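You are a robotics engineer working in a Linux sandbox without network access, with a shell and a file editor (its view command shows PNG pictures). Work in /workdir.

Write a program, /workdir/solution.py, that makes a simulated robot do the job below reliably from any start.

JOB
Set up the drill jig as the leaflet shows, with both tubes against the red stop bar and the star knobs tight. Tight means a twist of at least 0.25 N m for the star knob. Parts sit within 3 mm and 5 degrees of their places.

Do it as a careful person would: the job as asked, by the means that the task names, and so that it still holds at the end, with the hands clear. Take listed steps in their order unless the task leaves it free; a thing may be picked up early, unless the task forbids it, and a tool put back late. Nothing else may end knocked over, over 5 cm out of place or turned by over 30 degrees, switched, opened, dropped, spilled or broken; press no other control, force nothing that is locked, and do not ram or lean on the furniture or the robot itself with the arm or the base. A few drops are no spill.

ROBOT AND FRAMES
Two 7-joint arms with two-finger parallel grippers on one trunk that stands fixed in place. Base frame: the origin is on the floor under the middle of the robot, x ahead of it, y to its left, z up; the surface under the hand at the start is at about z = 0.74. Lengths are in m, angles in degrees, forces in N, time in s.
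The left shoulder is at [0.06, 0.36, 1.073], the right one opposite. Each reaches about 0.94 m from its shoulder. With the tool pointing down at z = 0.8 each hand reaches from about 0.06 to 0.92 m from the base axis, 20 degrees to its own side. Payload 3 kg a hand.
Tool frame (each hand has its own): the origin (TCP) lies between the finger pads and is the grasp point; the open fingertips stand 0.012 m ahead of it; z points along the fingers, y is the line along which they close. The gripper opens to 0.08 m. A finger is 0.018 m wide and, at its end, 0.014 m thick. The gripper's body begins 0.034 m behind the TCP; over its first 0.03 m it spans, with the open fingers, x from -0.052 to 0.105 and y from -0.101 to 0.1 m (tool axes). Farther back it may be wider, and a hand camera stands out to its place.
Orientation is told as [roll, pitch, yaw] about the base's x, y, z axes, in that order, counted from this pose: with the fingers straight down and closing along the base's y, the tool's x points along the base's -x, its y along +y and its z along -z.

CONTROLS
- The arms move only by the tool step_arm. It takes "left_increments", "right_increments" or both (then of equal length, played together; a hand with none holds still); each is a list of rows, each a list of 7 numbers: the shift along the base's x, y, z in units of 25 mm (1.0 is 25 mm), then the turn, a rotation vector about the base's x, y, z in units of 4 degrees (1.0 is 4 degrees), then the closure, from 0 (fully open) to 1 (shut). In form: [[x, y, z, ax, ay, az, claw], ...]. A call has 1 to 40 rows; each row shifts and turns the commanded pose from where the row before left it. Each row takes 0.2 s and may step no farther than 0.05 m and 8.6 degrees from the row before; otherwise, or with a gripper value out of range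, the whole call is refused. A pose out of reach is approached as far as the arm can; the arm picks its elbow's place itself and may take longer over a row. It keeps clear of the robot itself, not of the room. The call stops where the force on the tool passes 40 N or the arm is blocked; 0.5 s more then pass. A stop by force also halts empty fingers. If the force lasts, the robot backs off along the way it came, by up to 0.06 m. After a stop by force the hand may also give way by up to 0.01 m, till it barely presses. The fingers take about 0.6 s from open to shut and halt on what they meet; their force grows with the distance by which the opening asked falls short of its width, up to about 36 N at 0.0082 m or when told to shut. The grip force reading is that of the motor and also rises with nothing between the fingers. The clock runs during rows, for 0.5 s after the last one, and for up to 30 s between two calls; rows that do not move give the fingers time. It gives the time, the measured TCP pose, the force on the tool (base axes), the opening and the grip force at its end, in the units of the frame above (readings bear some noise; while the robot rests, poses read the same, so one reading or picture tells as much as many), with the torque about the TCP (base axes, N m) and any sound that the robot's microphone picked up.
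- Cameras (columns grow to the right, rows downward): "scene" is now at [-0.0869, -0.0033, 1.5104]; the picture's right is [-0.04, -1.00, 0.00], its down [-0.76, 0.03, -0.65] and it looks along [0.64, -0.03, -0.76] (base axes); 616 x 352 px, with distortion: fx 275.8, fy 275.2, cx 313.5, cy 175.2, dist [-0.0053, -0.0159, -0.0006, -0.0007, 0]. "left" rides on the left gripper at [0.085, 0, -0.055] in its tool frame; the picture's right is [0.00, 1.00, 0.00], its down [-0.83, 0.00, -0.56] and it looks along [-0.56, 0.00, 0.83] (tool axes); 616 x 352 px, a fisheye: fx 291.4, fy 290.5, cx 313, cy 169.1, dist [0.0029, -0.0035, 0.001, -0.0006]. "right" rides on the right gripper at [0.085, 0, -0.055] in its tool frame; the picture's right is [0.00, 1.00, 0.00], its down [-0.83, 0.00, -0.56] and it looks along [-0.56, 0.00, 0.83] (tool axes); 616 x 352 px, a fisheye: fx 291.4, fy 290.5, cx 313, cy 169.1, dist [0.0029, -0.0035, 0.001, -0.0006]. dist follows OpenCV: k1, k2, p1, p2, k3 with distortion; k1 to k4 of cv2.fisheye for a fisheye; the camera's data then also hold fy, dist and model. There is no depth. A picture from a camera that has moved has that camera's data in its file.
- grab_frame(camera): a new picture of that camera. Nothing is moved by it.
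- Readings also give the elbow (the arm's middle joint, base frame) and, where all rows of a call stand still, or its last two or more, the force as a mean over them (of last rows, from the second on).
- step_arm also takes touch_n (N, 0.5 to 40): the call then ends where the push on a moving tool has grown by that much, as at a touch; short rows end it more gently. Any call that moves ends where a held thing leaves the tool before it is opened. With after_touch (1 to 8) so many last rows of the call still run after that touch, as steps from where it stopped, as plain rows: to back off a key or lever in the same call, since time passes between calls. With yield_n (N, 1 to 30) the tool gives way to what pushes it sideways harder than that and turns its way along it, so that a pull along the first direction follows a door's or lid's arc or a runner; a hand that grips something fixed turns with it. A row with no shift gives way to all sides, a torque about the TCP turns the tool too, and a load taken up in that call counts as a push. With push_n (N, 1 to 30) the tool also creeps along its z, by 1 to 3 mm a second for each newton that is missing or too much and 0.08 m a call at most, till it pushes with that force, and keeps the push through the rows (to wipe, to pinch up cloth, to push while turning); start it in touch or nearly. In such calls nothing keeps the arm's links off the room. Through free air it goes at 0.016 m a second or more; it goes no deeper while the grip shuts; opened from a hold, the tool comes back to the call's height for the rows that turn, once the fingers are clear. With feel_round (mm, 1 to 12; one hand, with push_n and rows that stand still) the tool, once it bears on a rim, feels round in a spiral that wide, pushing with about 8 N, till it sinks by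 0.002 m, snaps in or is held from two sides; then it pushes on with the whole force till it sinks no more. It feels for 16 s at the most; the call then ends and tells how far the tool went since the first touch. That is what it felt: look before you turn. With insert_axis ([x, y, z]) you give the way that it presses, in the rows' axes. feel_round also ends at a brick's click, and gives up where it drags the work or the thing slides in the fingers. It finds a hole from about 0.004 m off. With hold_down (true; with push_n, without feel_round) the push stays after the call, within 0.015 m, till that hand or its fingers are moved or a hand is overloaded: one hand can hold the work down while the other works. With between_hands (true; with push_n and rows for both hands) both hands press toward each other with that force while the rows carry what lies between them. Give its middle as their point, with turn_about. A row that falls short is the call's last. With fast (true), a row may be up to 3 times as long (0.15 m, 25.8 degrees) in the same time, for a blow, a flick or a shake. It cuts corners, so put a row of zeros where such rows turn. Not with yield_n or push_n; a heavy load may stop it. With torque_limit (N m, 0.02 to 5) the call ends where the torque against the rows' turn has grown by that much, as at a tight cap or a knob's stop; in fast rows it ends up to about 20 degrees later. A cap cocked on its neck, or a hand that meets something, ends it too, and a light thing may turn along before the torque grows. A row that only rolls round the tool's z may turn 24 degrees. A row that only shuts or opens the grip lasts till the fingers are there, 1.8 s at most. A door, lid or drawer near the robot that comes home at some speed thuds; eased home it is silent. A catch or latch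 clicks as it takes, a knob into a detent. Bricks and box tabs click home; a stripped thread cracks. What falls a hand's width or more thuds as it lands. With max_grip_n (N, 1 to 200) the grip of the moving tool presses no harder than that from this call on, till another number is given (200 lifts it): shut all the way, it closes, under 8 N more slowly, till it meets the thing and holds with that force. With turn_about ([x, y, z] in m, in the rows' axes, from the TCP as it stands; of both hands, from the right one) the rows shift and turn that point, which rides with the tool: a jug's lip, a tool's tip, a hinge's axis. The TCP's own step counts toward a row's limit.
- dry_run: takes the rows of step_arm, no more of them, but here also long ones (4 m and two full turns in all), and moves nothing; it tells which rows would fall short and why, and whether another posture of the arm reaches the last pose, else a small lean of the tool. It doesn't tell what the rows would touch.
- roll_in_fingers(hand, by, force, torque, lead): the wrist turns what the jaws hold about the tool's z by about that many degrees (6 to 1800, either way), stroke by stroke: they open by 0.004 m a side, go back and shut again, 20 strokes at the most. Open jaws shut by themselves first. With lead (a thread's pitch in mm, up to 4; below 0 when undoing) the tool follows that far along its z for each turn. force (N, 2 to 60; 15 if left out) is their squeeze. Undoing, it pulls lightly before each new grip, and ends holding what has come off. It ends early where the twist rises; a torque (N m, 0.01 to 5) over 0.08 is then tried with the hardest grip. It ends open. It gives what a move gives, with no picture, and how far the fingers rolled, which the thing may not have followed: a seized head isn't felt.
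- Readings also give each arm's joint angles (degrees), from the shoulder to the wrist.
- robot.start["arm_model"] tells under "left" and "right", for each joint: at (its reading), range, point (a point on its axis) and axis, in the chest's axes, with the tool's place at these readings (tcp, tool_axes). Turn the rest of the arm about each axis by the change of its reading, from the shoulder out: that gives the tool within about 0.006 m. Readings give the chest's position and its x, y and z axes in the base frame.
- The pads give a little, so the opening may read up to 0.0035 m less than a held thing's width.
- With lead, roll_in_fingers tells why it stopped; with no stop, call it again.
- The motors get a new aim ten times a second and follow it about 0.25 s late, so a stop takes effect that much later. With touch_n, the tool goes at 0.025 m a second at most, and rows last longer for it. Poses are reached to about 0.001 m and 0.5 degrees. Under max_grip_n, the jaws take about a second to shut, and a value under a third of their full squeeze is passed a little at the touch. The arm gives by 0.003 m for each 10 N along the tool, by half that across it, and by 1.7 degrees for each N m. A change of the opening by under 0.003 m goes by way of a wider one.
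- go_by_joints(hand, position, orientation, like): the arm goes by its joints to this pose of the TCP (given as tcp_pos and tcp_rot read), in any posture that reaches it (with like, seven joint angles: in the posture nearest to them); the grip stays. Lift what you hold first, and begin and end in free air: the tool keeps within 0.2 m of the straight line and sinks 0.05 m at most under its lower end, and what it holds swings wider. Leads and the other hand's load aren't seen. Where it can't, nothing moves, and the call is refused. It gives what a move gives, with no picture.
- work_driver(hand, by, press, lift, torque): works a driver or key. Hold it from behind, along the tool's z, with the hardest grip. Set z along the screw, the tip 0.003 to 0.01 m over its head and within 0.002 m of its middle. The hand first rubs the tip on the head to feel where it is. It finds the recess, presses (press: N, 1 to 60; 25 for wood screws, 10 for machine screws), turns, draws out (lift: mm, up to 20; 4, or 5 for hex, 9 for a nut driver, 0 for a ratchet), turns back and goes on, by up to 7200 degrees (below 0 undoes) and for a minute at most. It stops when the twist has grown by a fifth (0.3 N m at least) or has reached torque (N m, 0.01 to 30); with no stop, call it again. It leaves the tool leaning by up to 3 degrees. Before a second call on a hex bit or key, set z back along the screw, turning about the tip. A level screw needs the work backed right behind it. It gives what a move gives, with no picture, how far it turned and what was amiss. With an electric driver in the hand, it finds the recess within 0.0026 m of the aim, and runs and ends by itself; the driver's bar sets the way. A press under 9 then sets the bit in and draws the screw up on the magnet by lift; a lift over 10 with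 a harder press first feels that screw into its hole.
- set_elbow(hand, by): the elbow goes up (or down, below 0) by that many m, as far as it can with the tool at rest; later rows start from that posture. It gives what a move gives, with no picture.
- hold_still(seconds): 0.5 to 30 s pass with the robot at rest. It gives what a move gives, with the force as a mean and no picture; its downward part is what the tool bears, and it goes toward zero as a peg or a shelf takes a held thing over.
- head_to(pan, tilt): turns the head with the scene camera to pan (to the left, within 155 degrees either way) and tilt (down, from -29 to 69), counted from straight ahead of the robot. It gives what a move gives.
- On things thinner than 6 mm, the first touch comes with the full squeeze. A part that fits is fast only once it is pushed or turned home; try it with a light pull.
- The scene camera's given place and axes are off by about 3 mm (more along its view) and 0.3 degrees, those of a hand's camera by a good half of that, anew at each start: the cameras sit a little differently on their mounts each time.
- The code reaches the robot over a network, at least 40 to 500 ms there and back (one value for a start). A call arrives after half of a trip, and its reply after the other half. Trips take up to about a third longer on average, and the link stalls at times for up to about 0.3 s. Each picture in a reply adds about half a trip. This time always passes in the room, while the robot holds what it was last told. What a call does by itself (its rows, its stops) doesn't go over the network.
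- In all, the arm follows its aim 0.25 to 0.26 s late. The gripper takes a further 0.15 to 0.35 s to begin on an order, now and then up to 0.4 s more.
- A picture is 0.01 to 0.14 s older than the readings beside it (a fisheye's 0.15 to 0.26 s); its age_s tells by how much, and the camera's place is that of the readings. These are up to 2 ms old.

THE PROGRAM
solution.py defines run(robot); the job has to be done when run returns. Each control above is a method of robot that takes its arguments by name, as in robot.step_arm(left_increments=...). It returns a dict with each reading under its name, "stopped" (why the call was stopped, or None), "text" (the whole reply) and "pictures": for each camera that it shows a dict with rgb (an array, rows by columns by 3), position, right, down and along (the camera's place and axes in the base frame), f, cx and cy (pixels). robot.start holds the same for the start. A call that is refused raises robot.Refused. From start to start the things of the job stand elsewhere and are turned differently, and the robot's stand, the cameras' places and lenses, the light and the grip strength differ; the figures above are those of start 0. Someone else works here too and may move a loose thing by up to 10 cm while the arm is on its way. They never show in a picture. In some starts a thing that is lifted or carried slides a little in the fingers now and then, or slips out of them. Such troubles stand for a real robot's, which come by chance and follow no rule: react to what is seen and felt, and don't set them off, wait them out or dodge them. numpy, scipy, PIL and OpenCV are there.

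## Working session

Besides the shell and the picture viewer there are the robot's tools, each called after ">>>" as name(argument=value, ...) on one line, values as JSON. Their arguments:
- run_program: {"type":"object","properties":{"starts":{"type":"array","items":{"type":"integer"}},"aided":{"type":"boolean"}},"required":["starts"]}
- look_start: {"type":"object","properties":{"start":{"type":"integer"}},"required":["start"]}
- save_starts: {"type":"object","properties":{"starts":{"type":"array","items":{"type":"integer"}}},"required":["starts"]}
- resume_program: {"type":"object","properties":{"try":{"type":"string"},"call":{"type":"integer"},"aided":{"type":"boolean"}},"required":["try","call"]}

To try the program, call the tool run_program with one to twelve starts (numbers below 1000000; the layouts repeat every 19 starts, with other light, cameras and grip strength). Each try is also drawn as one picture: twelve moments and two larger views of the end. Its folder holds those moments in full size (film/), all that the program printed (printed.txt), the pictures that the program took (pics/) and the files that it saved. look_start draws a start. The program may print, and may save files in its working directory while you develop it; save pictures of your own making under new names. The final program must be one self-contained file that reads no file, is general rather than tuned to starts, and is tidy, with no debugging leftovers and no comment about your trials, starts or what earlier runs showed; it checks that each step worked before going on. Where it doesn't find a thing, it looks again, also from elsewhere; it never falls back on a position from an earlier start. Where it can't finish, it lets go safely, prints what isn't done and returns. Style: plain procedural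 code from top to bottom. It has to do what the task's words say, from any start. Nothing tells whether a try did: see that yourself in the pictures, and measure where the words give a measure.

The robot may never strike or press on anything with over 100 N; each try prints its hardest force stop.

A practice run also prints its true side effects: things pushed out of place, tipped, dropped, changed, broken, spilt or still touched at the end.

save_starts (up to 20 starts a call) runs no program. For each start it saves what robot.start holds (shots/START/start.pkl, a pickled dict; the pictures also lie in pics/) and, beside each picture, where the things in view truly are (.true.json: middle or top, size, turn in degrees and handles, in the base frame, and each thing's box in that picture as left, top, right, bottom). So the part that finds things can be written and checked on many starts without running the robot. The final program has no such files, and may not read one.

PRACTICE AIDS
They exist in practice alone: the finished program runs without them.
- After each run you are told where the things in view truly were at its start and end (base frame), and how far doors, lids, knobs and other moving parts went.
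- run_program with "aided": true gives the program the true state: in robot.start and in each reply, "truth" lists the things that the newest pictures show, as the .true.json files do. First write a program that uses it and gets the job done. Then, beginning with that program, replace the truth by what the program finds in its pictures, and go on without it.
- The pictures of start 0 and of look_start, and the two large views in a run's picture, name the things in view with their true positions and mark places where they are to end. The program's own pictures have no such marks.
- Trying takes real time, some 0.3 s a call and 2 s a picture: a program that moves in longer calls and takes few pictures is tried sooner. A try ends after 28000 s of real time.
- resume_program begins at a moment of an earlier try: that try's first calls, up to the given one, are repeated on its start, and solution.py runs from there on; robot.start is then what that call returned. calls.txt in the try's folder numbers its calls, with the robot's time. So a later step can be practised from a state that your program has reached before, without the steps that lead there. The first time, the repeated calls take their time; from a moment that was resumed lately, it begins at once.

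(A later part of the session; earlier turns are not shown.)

View /workdir/my/ends037.png

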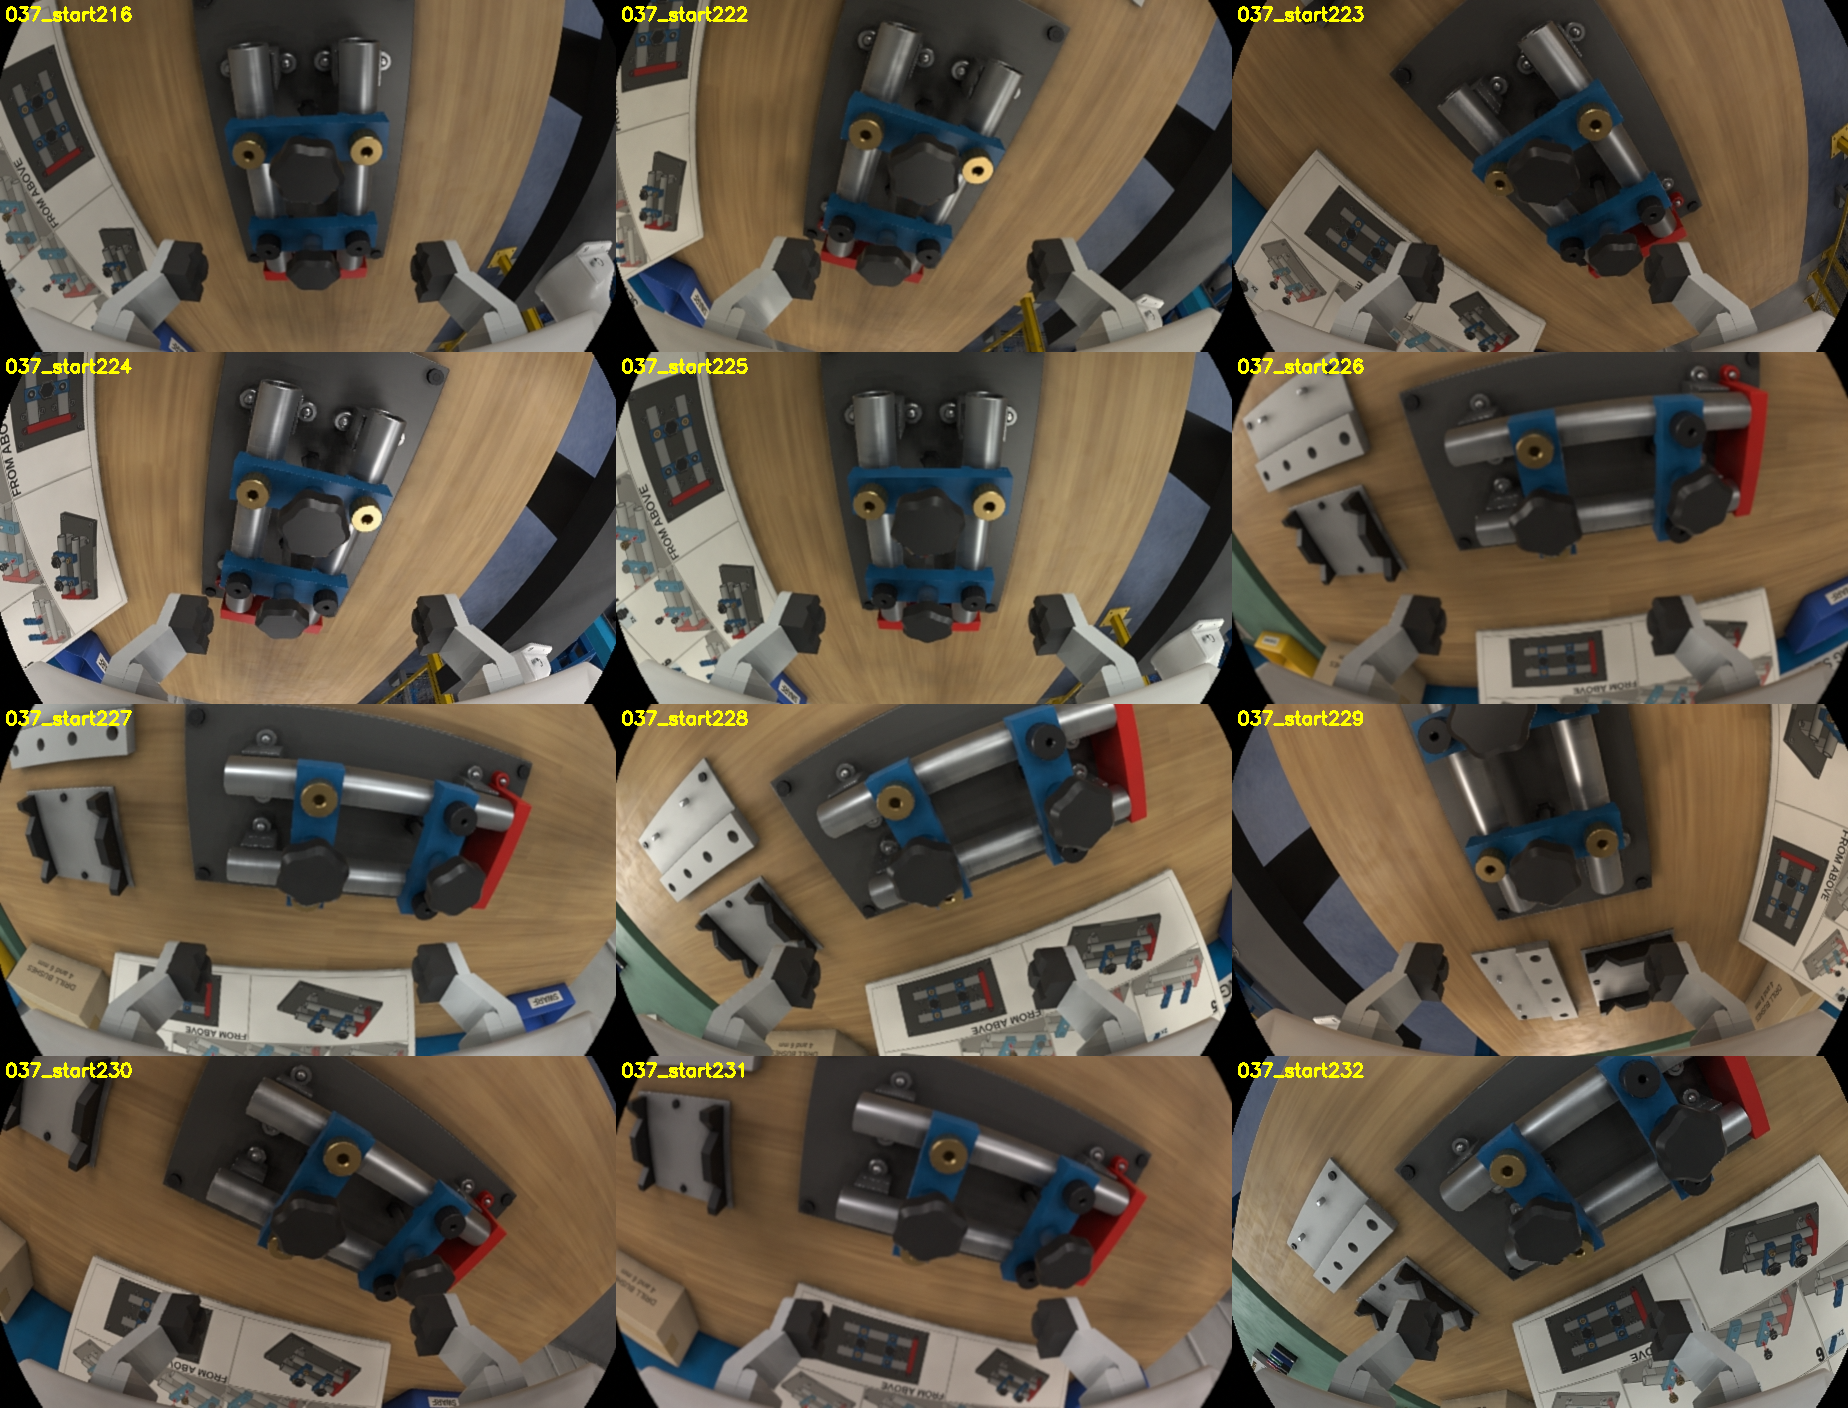

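```bash
cd /workdir; cmp solution.py runs/037_start232/solution.py && echo same; ls runs | tail -15; cat dev/t46.py; wc -l solution.py
```

```text
same
034_start216
035_start216
036_start216
037_start216
037_start222
037_start223
037_start224
037_start225
037_start226
037_start227
037_start228
037_start229
037_start230
037_start231
037_start232
import sys, glob, cv2, numpy as np
d, out = sys.argv[1], sys.argv[2]
ims = []
for n in sys.argv[3:]:
    dd = d
    if ':' in n: s, n = n.split(':'); dd = glob.glob('runs/03[1-9]_start' + s)[-1]
    f = glob.glob('%s/pics/%03d_*.png' % (dd, int(n)))[0]
    im = cv2.imread(f); cv2.putText(im, dd.split('start')[-1] + ' ' + f.split('/')[-1], (5, 20), 0, 0.6, (0, 255, 255), 2); ims.append(im)
while len(ims) % 3: ims.append(0 * ims[0])
cv2.imwrite(out, np.vstack([np.hstack(ims[i:i + 3]) for i in range(0, len(ims), 3)]))
2030 solution.py
```

```bash
cd /workdir; for d in runs/037_*; do echo "== $d"; ls $d | tr '\n' ' '; echo; cat $d/printed.txt; wc -l $d/calls.txt; done; grep -n "open(\|np.load\|pickle\|imread\|truth" solution.py
```

```text
== runs/037_start216
calls.txt film film.png pics printed.txt solution.py 
650 runs/037_start216/calls.txt
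== runs/037_start222
calls.txt film film.png pics printed.txt solution.py 
528 runs/037_start222/calls.txt
== runs/037_start223
calls.txt film film.png pics printed.txt solution.py 
563 runs/037_start223/calls.txt
== runs/037_start224
calls.txt film film.png pics printed.txt solution.py 
533 runs/037_start224/calls.txt
== runs/037_start225
calls.txt film film.png pics printed.txt solution.py 
670 runs/037_start225/calls.txt
== runs/037_start226
calls.txt film film.png pics printed.txt solution.py 
535 runs/037_start226/calls.txt
== runs/037_start227
calls.txt film film.png pics printed.txt solution.py 
566 runs/037_start227/calls.txt
== runs/037_start228
calls.txt film film.png pics printed.txt solution.py 
661 runs/037_start228/calls.txt
== runs/037_start229
calls.txt film film.png pics printed.txt solution.py 
553 runs/037_start229/calls.txt
== runs/037_start230
calls.txt film film.png pics printed.txt solution.py 
879 runs/037_start230/calls.txt
== runs/037_start231
calls.txt film film.png pics printed.txt solution.py 
785 runs/037_start231/calls.txt
== runs/037_start232
calls.txt film film.png pics printed.txt solution.py 
705 runs/037_start232/calls.txt
```

```bash
cd /workdir; python3 dev/t46.py x my/ev1.png 228:213 228:240 228:253 231:162 231:191 231:205 231:277 231:303 231:316; python3 dev/t46.py x my/ev2.png 231:340 231:366 231:379 231:740 231:764 231:776 232:585 232:614 232:627;  python3 dev/t46.py x my/ev3.png 230:239 230:266 230:279 216:144 216:171 225:146 225:174 225:542 225:567; ls -la my/ev*.png
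```

```text
-rw-r--r-- 1 agent agent 2277036 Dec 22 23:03 my/ev1.png
-rw-r--r-- 1 agent agent 2291543 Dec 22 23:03 my/ev2.pngTraceback (most recent call last):
  File "/workdir/dev/t46.py", line 7, in <module>
    f = glob.glob('%s/pics/%03d_*.png' % (dd, int(n)))[0]
        ~~~~~~~~~~~~~~~~~~~~~~~~~~~~~~~~~~~~~~~~~~~~~~^^^
IndexError: list index out of range
```

View /workdir/my/ev1.png

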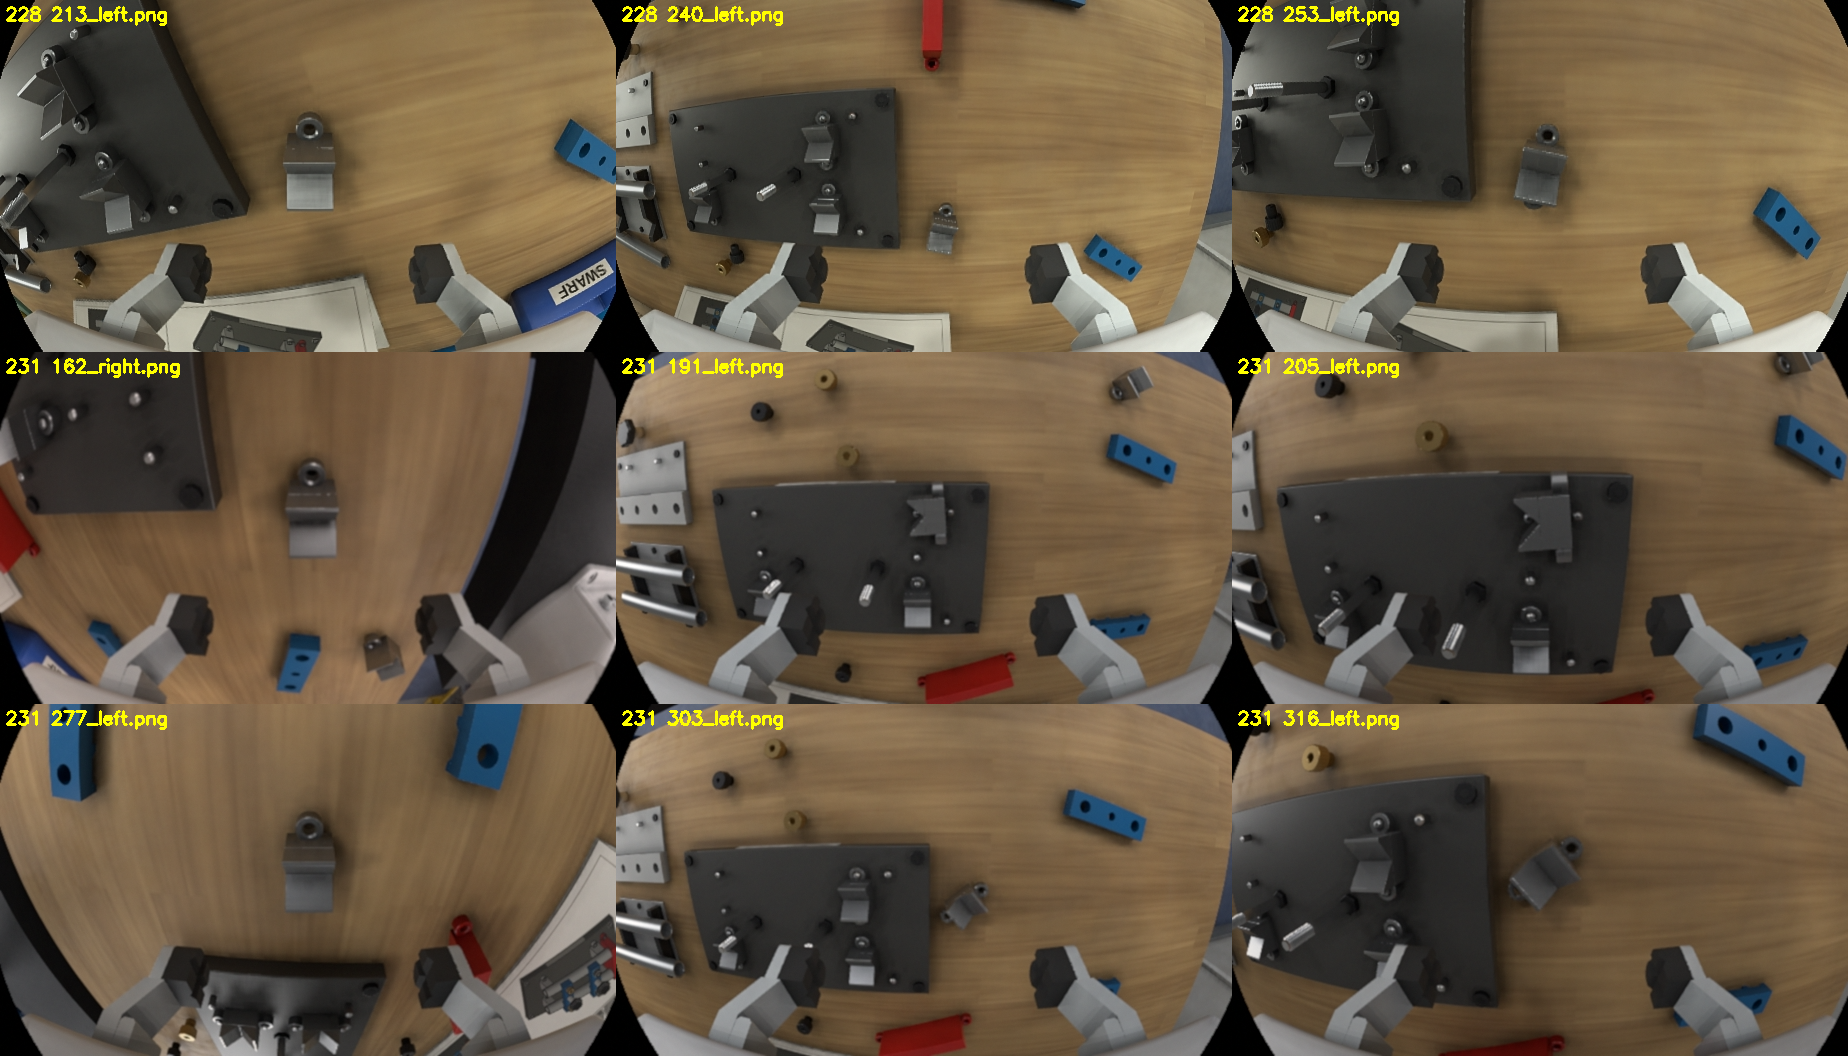

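View /workdir/my/ev2.png

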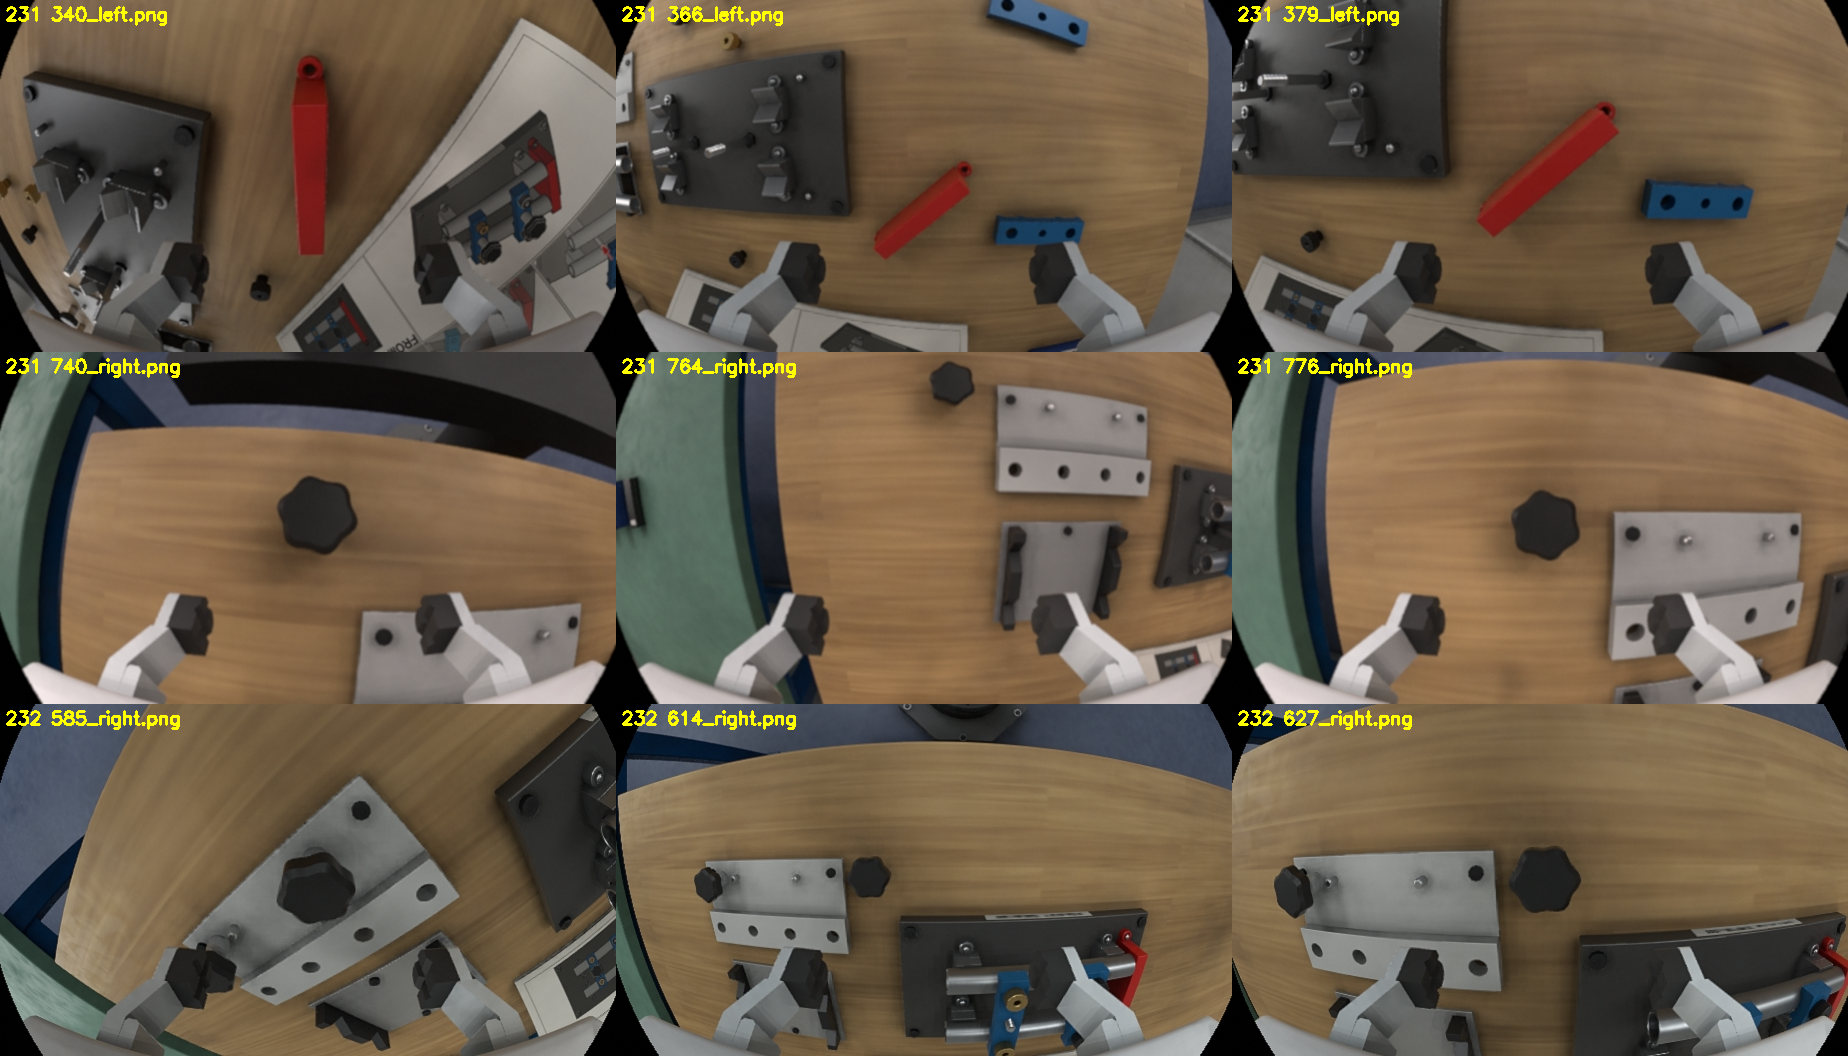

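View /workdir/my/ev3.png

```text
The path /workdir/my/ev3.png does not exist. Please provide a valid path.
```

```bash
cd /workdir; for s in 230 216 225; do echo $s; ls runs/037_start$s/pics/*.png | xargs -n1 basename | sed 's/.png//' | tr '\n' ' '; echo; done
```

```text
230
000_left 000_right 000_scene 003_scene 007_left 012_left 017_left 022_left 037_right 042_right 047_right 053_right 067_right 070_right 074_right 079_right 083_right 087_right 093_left 096_left 100_left 104_left 109_left 112_left 116_left 139_left 145_right 165_right 171_left 199_left 203_left 235_left 239_left 258_left 262_left 266_left 271_left 275_left 279_left 299_left 303_left 307_left 312_left 316_left 320_left 325_left 340_left 344_left 348_left 352_left 357_left 361_left 365_left 369_left 374_left 378_left 382_left 387_left 391_left 395_left 400_left 418_left 423_left 427_left 431_left 436_left 440_left 444_left 447_left 450_left 454_left 458_left 461_left 466_right 470_right 473_right 477_right 481_right 484_right 490_left 501_left 505_left 509_left 514_left 518_left 522_left 526_left 548_left 552_left 570_left 575_right 595_right 622_right 639_right 662_left 666_left 681_left 686_left 703_left 707_left 713_right 741_right 746_left 750_left 765_left 770_right 774_right 797_right 801_right 805_right 830_right 855_left 859_left 864_left 891_left 905_right 909_right 933_right 
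216
000_left 000_right 000_scene 003_scene 007_left 012_left 017_left 022_left 038_right 044_right 049_right 054_right 069_right 073_right 076_right 081_right 086_right 090_right 096_left 099_left 103_left 107_left 112_left 115_left 119_left 140_left 144_left 148_left 153_left 157_left 162_left 166_left 171_left 175_left 200_left 204_left 226_left 230_left 251_left 255_left 277_left 282_right 304_right 320_right 337_right 364_left 368_left 393_left 397_left 418_left 424_right 428_right 448_right 452_right 456_right 482_right 486_right 490_right 510_right 514_right 518_right 549_right 590_left 596_right 612_right 616_right 648_right 668_right 672_right 698_right 
225
000_left 000_right 000_scene 003_scene 007_left 012_left 017_left 022_left 038_right 043_right 048_right 053_right 067_right 071_right 075_right 080_right 084_right 088_right 094_left 097_left 101_left 106_left 110_left 114_left 118_left 142_left 146_left 151_left 155_left 160_left 165_left 169_left 174_left 180_right 204_right 208_right 228_right 234_left 251_left 255_left 273_left 278_right 297_right 321_right 345_right 360_left 364_left 385_left 389_left 407_left 413_right 418_right 445_right 450_left 455_left 459_left 464_right 482_right 486_right 509_right 513_right 517_right 534_right 538_right 542_right 546_right 550_right 554_right 559_right 563_right 567_right 571_right 575_right 595_right 627_left 633_right 637_right 666_right 682_right 686_right 720_right 
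```

```bash
cd /workdir; python3 dev/t46.py x my/ev3.png 230:239 230:266 230:279 230:320 230:365 230:400 230:526 230:548 230:552; python3 dev/t46.py x my/ev4.png 216:140 216:144 216:171 225:142 225:146 225:174 225:538 225:542 225:567; sed -n 215,250p runs/037_start230/calls.txt | cut -c1-200
```

```text
215 412.9 s dry_run
216 418.1 s step_arm
217 419.5 s step_arm
218 420.4 s step_arm
219 422.0 s step_arm
220 423.2 s step_arm
221 425.7 s go_by_joints
222 427.2 s step_arm
223 427.3 s grab_frame
224 428.4 s step_arm
225 432.8 s go_by_joints
226 434.3 s step_arm
227 434.4 s grab_frame
228 435.5 s step_arm
229 438.0 s go_by_joints
230 439.5 s step_arm
231 439.6 s grab_frame
232 467.8 s step_arm
233 470.3 s go_by_joints
234 472.2 s step_arm
235 472.3 s grab_frame
236 473.8 s step_arm
237 478.0 s go_by_joints
238 480.0 s step_arm
239 480.0 s grab_frame
240 481.5 s step_arm
241 484.0 s go_by_joints
242 485.9 s step_arm
243 486.0 s grab_frame
244 495.5 s step_arm
245 496.1 s dry_run
246 502.5 s step_arm
247 503.2 s step_arm
248 504.0 s step_arm
249 504.8 s step_arm
250 507.9 s step_armTraceback (most recent call last):
  File "/workdir/dev/t46.py", line 7, in <module>
    f = glob.glob('%s/pics/%03d_*.png' % (dd, int(n)))[0]
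        ~~~~~~~~~~~~~~~~~~~~~~~~~~~~~~~~~~~~~~~~~~~~~~^^^
IndexError: list index out of range
```

View /workdir/my/ev3.png

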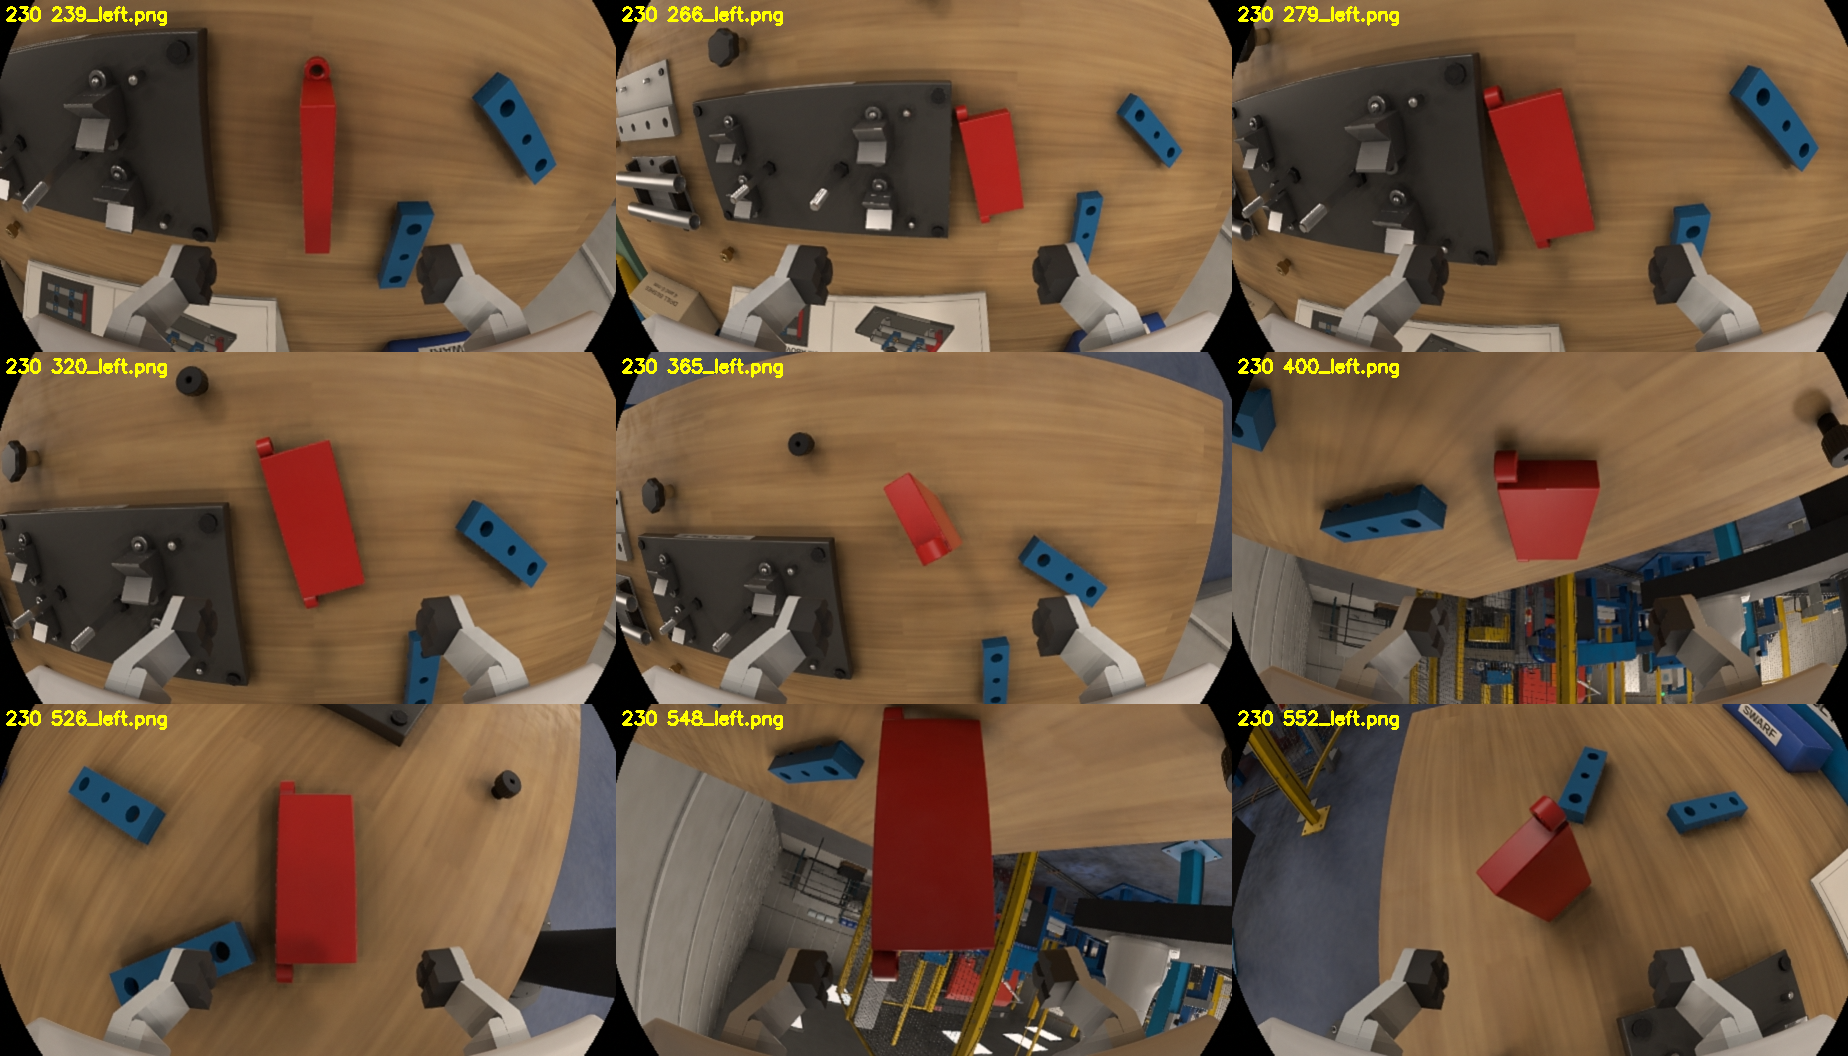

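View /workdir/my/ev4.png

```text
The path /workdir/my/ev4.png does not exist. Please provide a valid path.
```

```bash
cd /workdir; sed -i "s#glob.glob('runs/03\[1-9\]_start' + s)\[-1\]#sorted(glob.glob('runs/03[1-9]_start' + s))[-1]#" dev/t46.py; python3 dev/t46.py x my/ev4.png 216:140 216:144 216:171 225:142 225:146 225:174 225:538 225:542 225:567; cmp solution.py runs/037_start232/solution.py && echo same
```

```text
same
```

View /workdir/my/ev4.png

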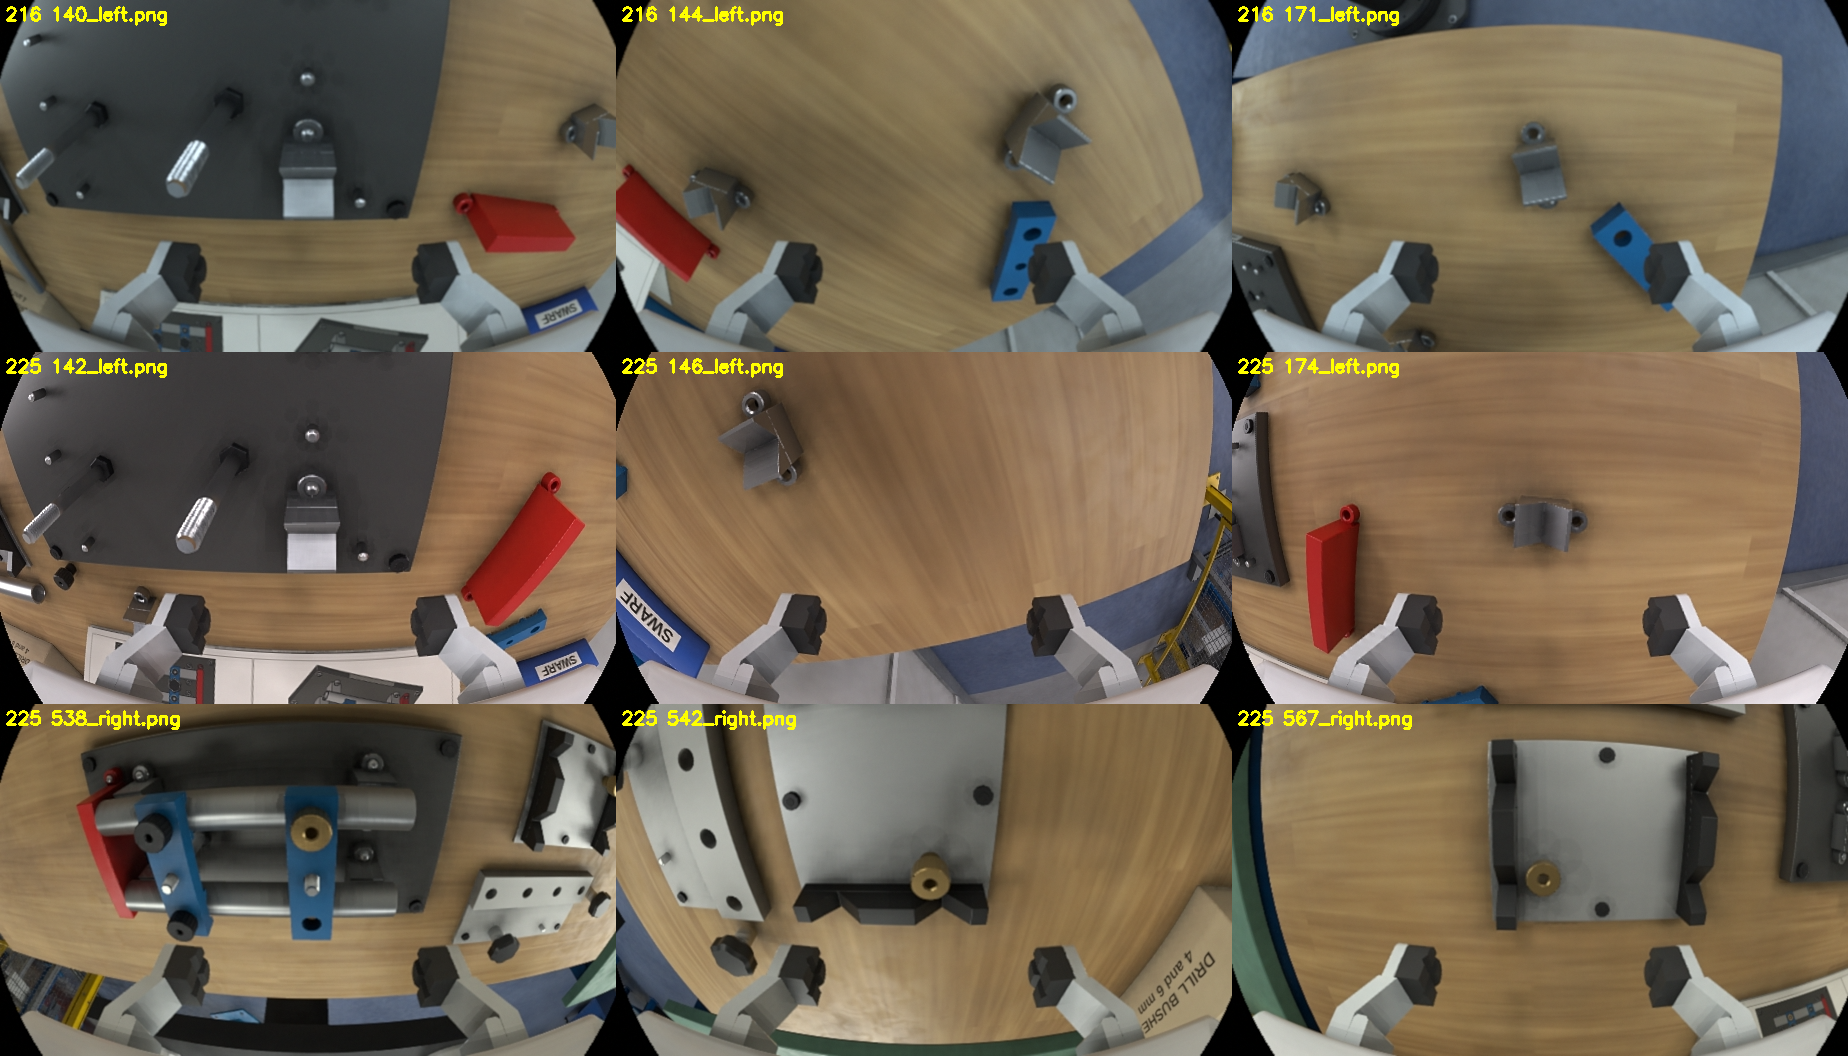

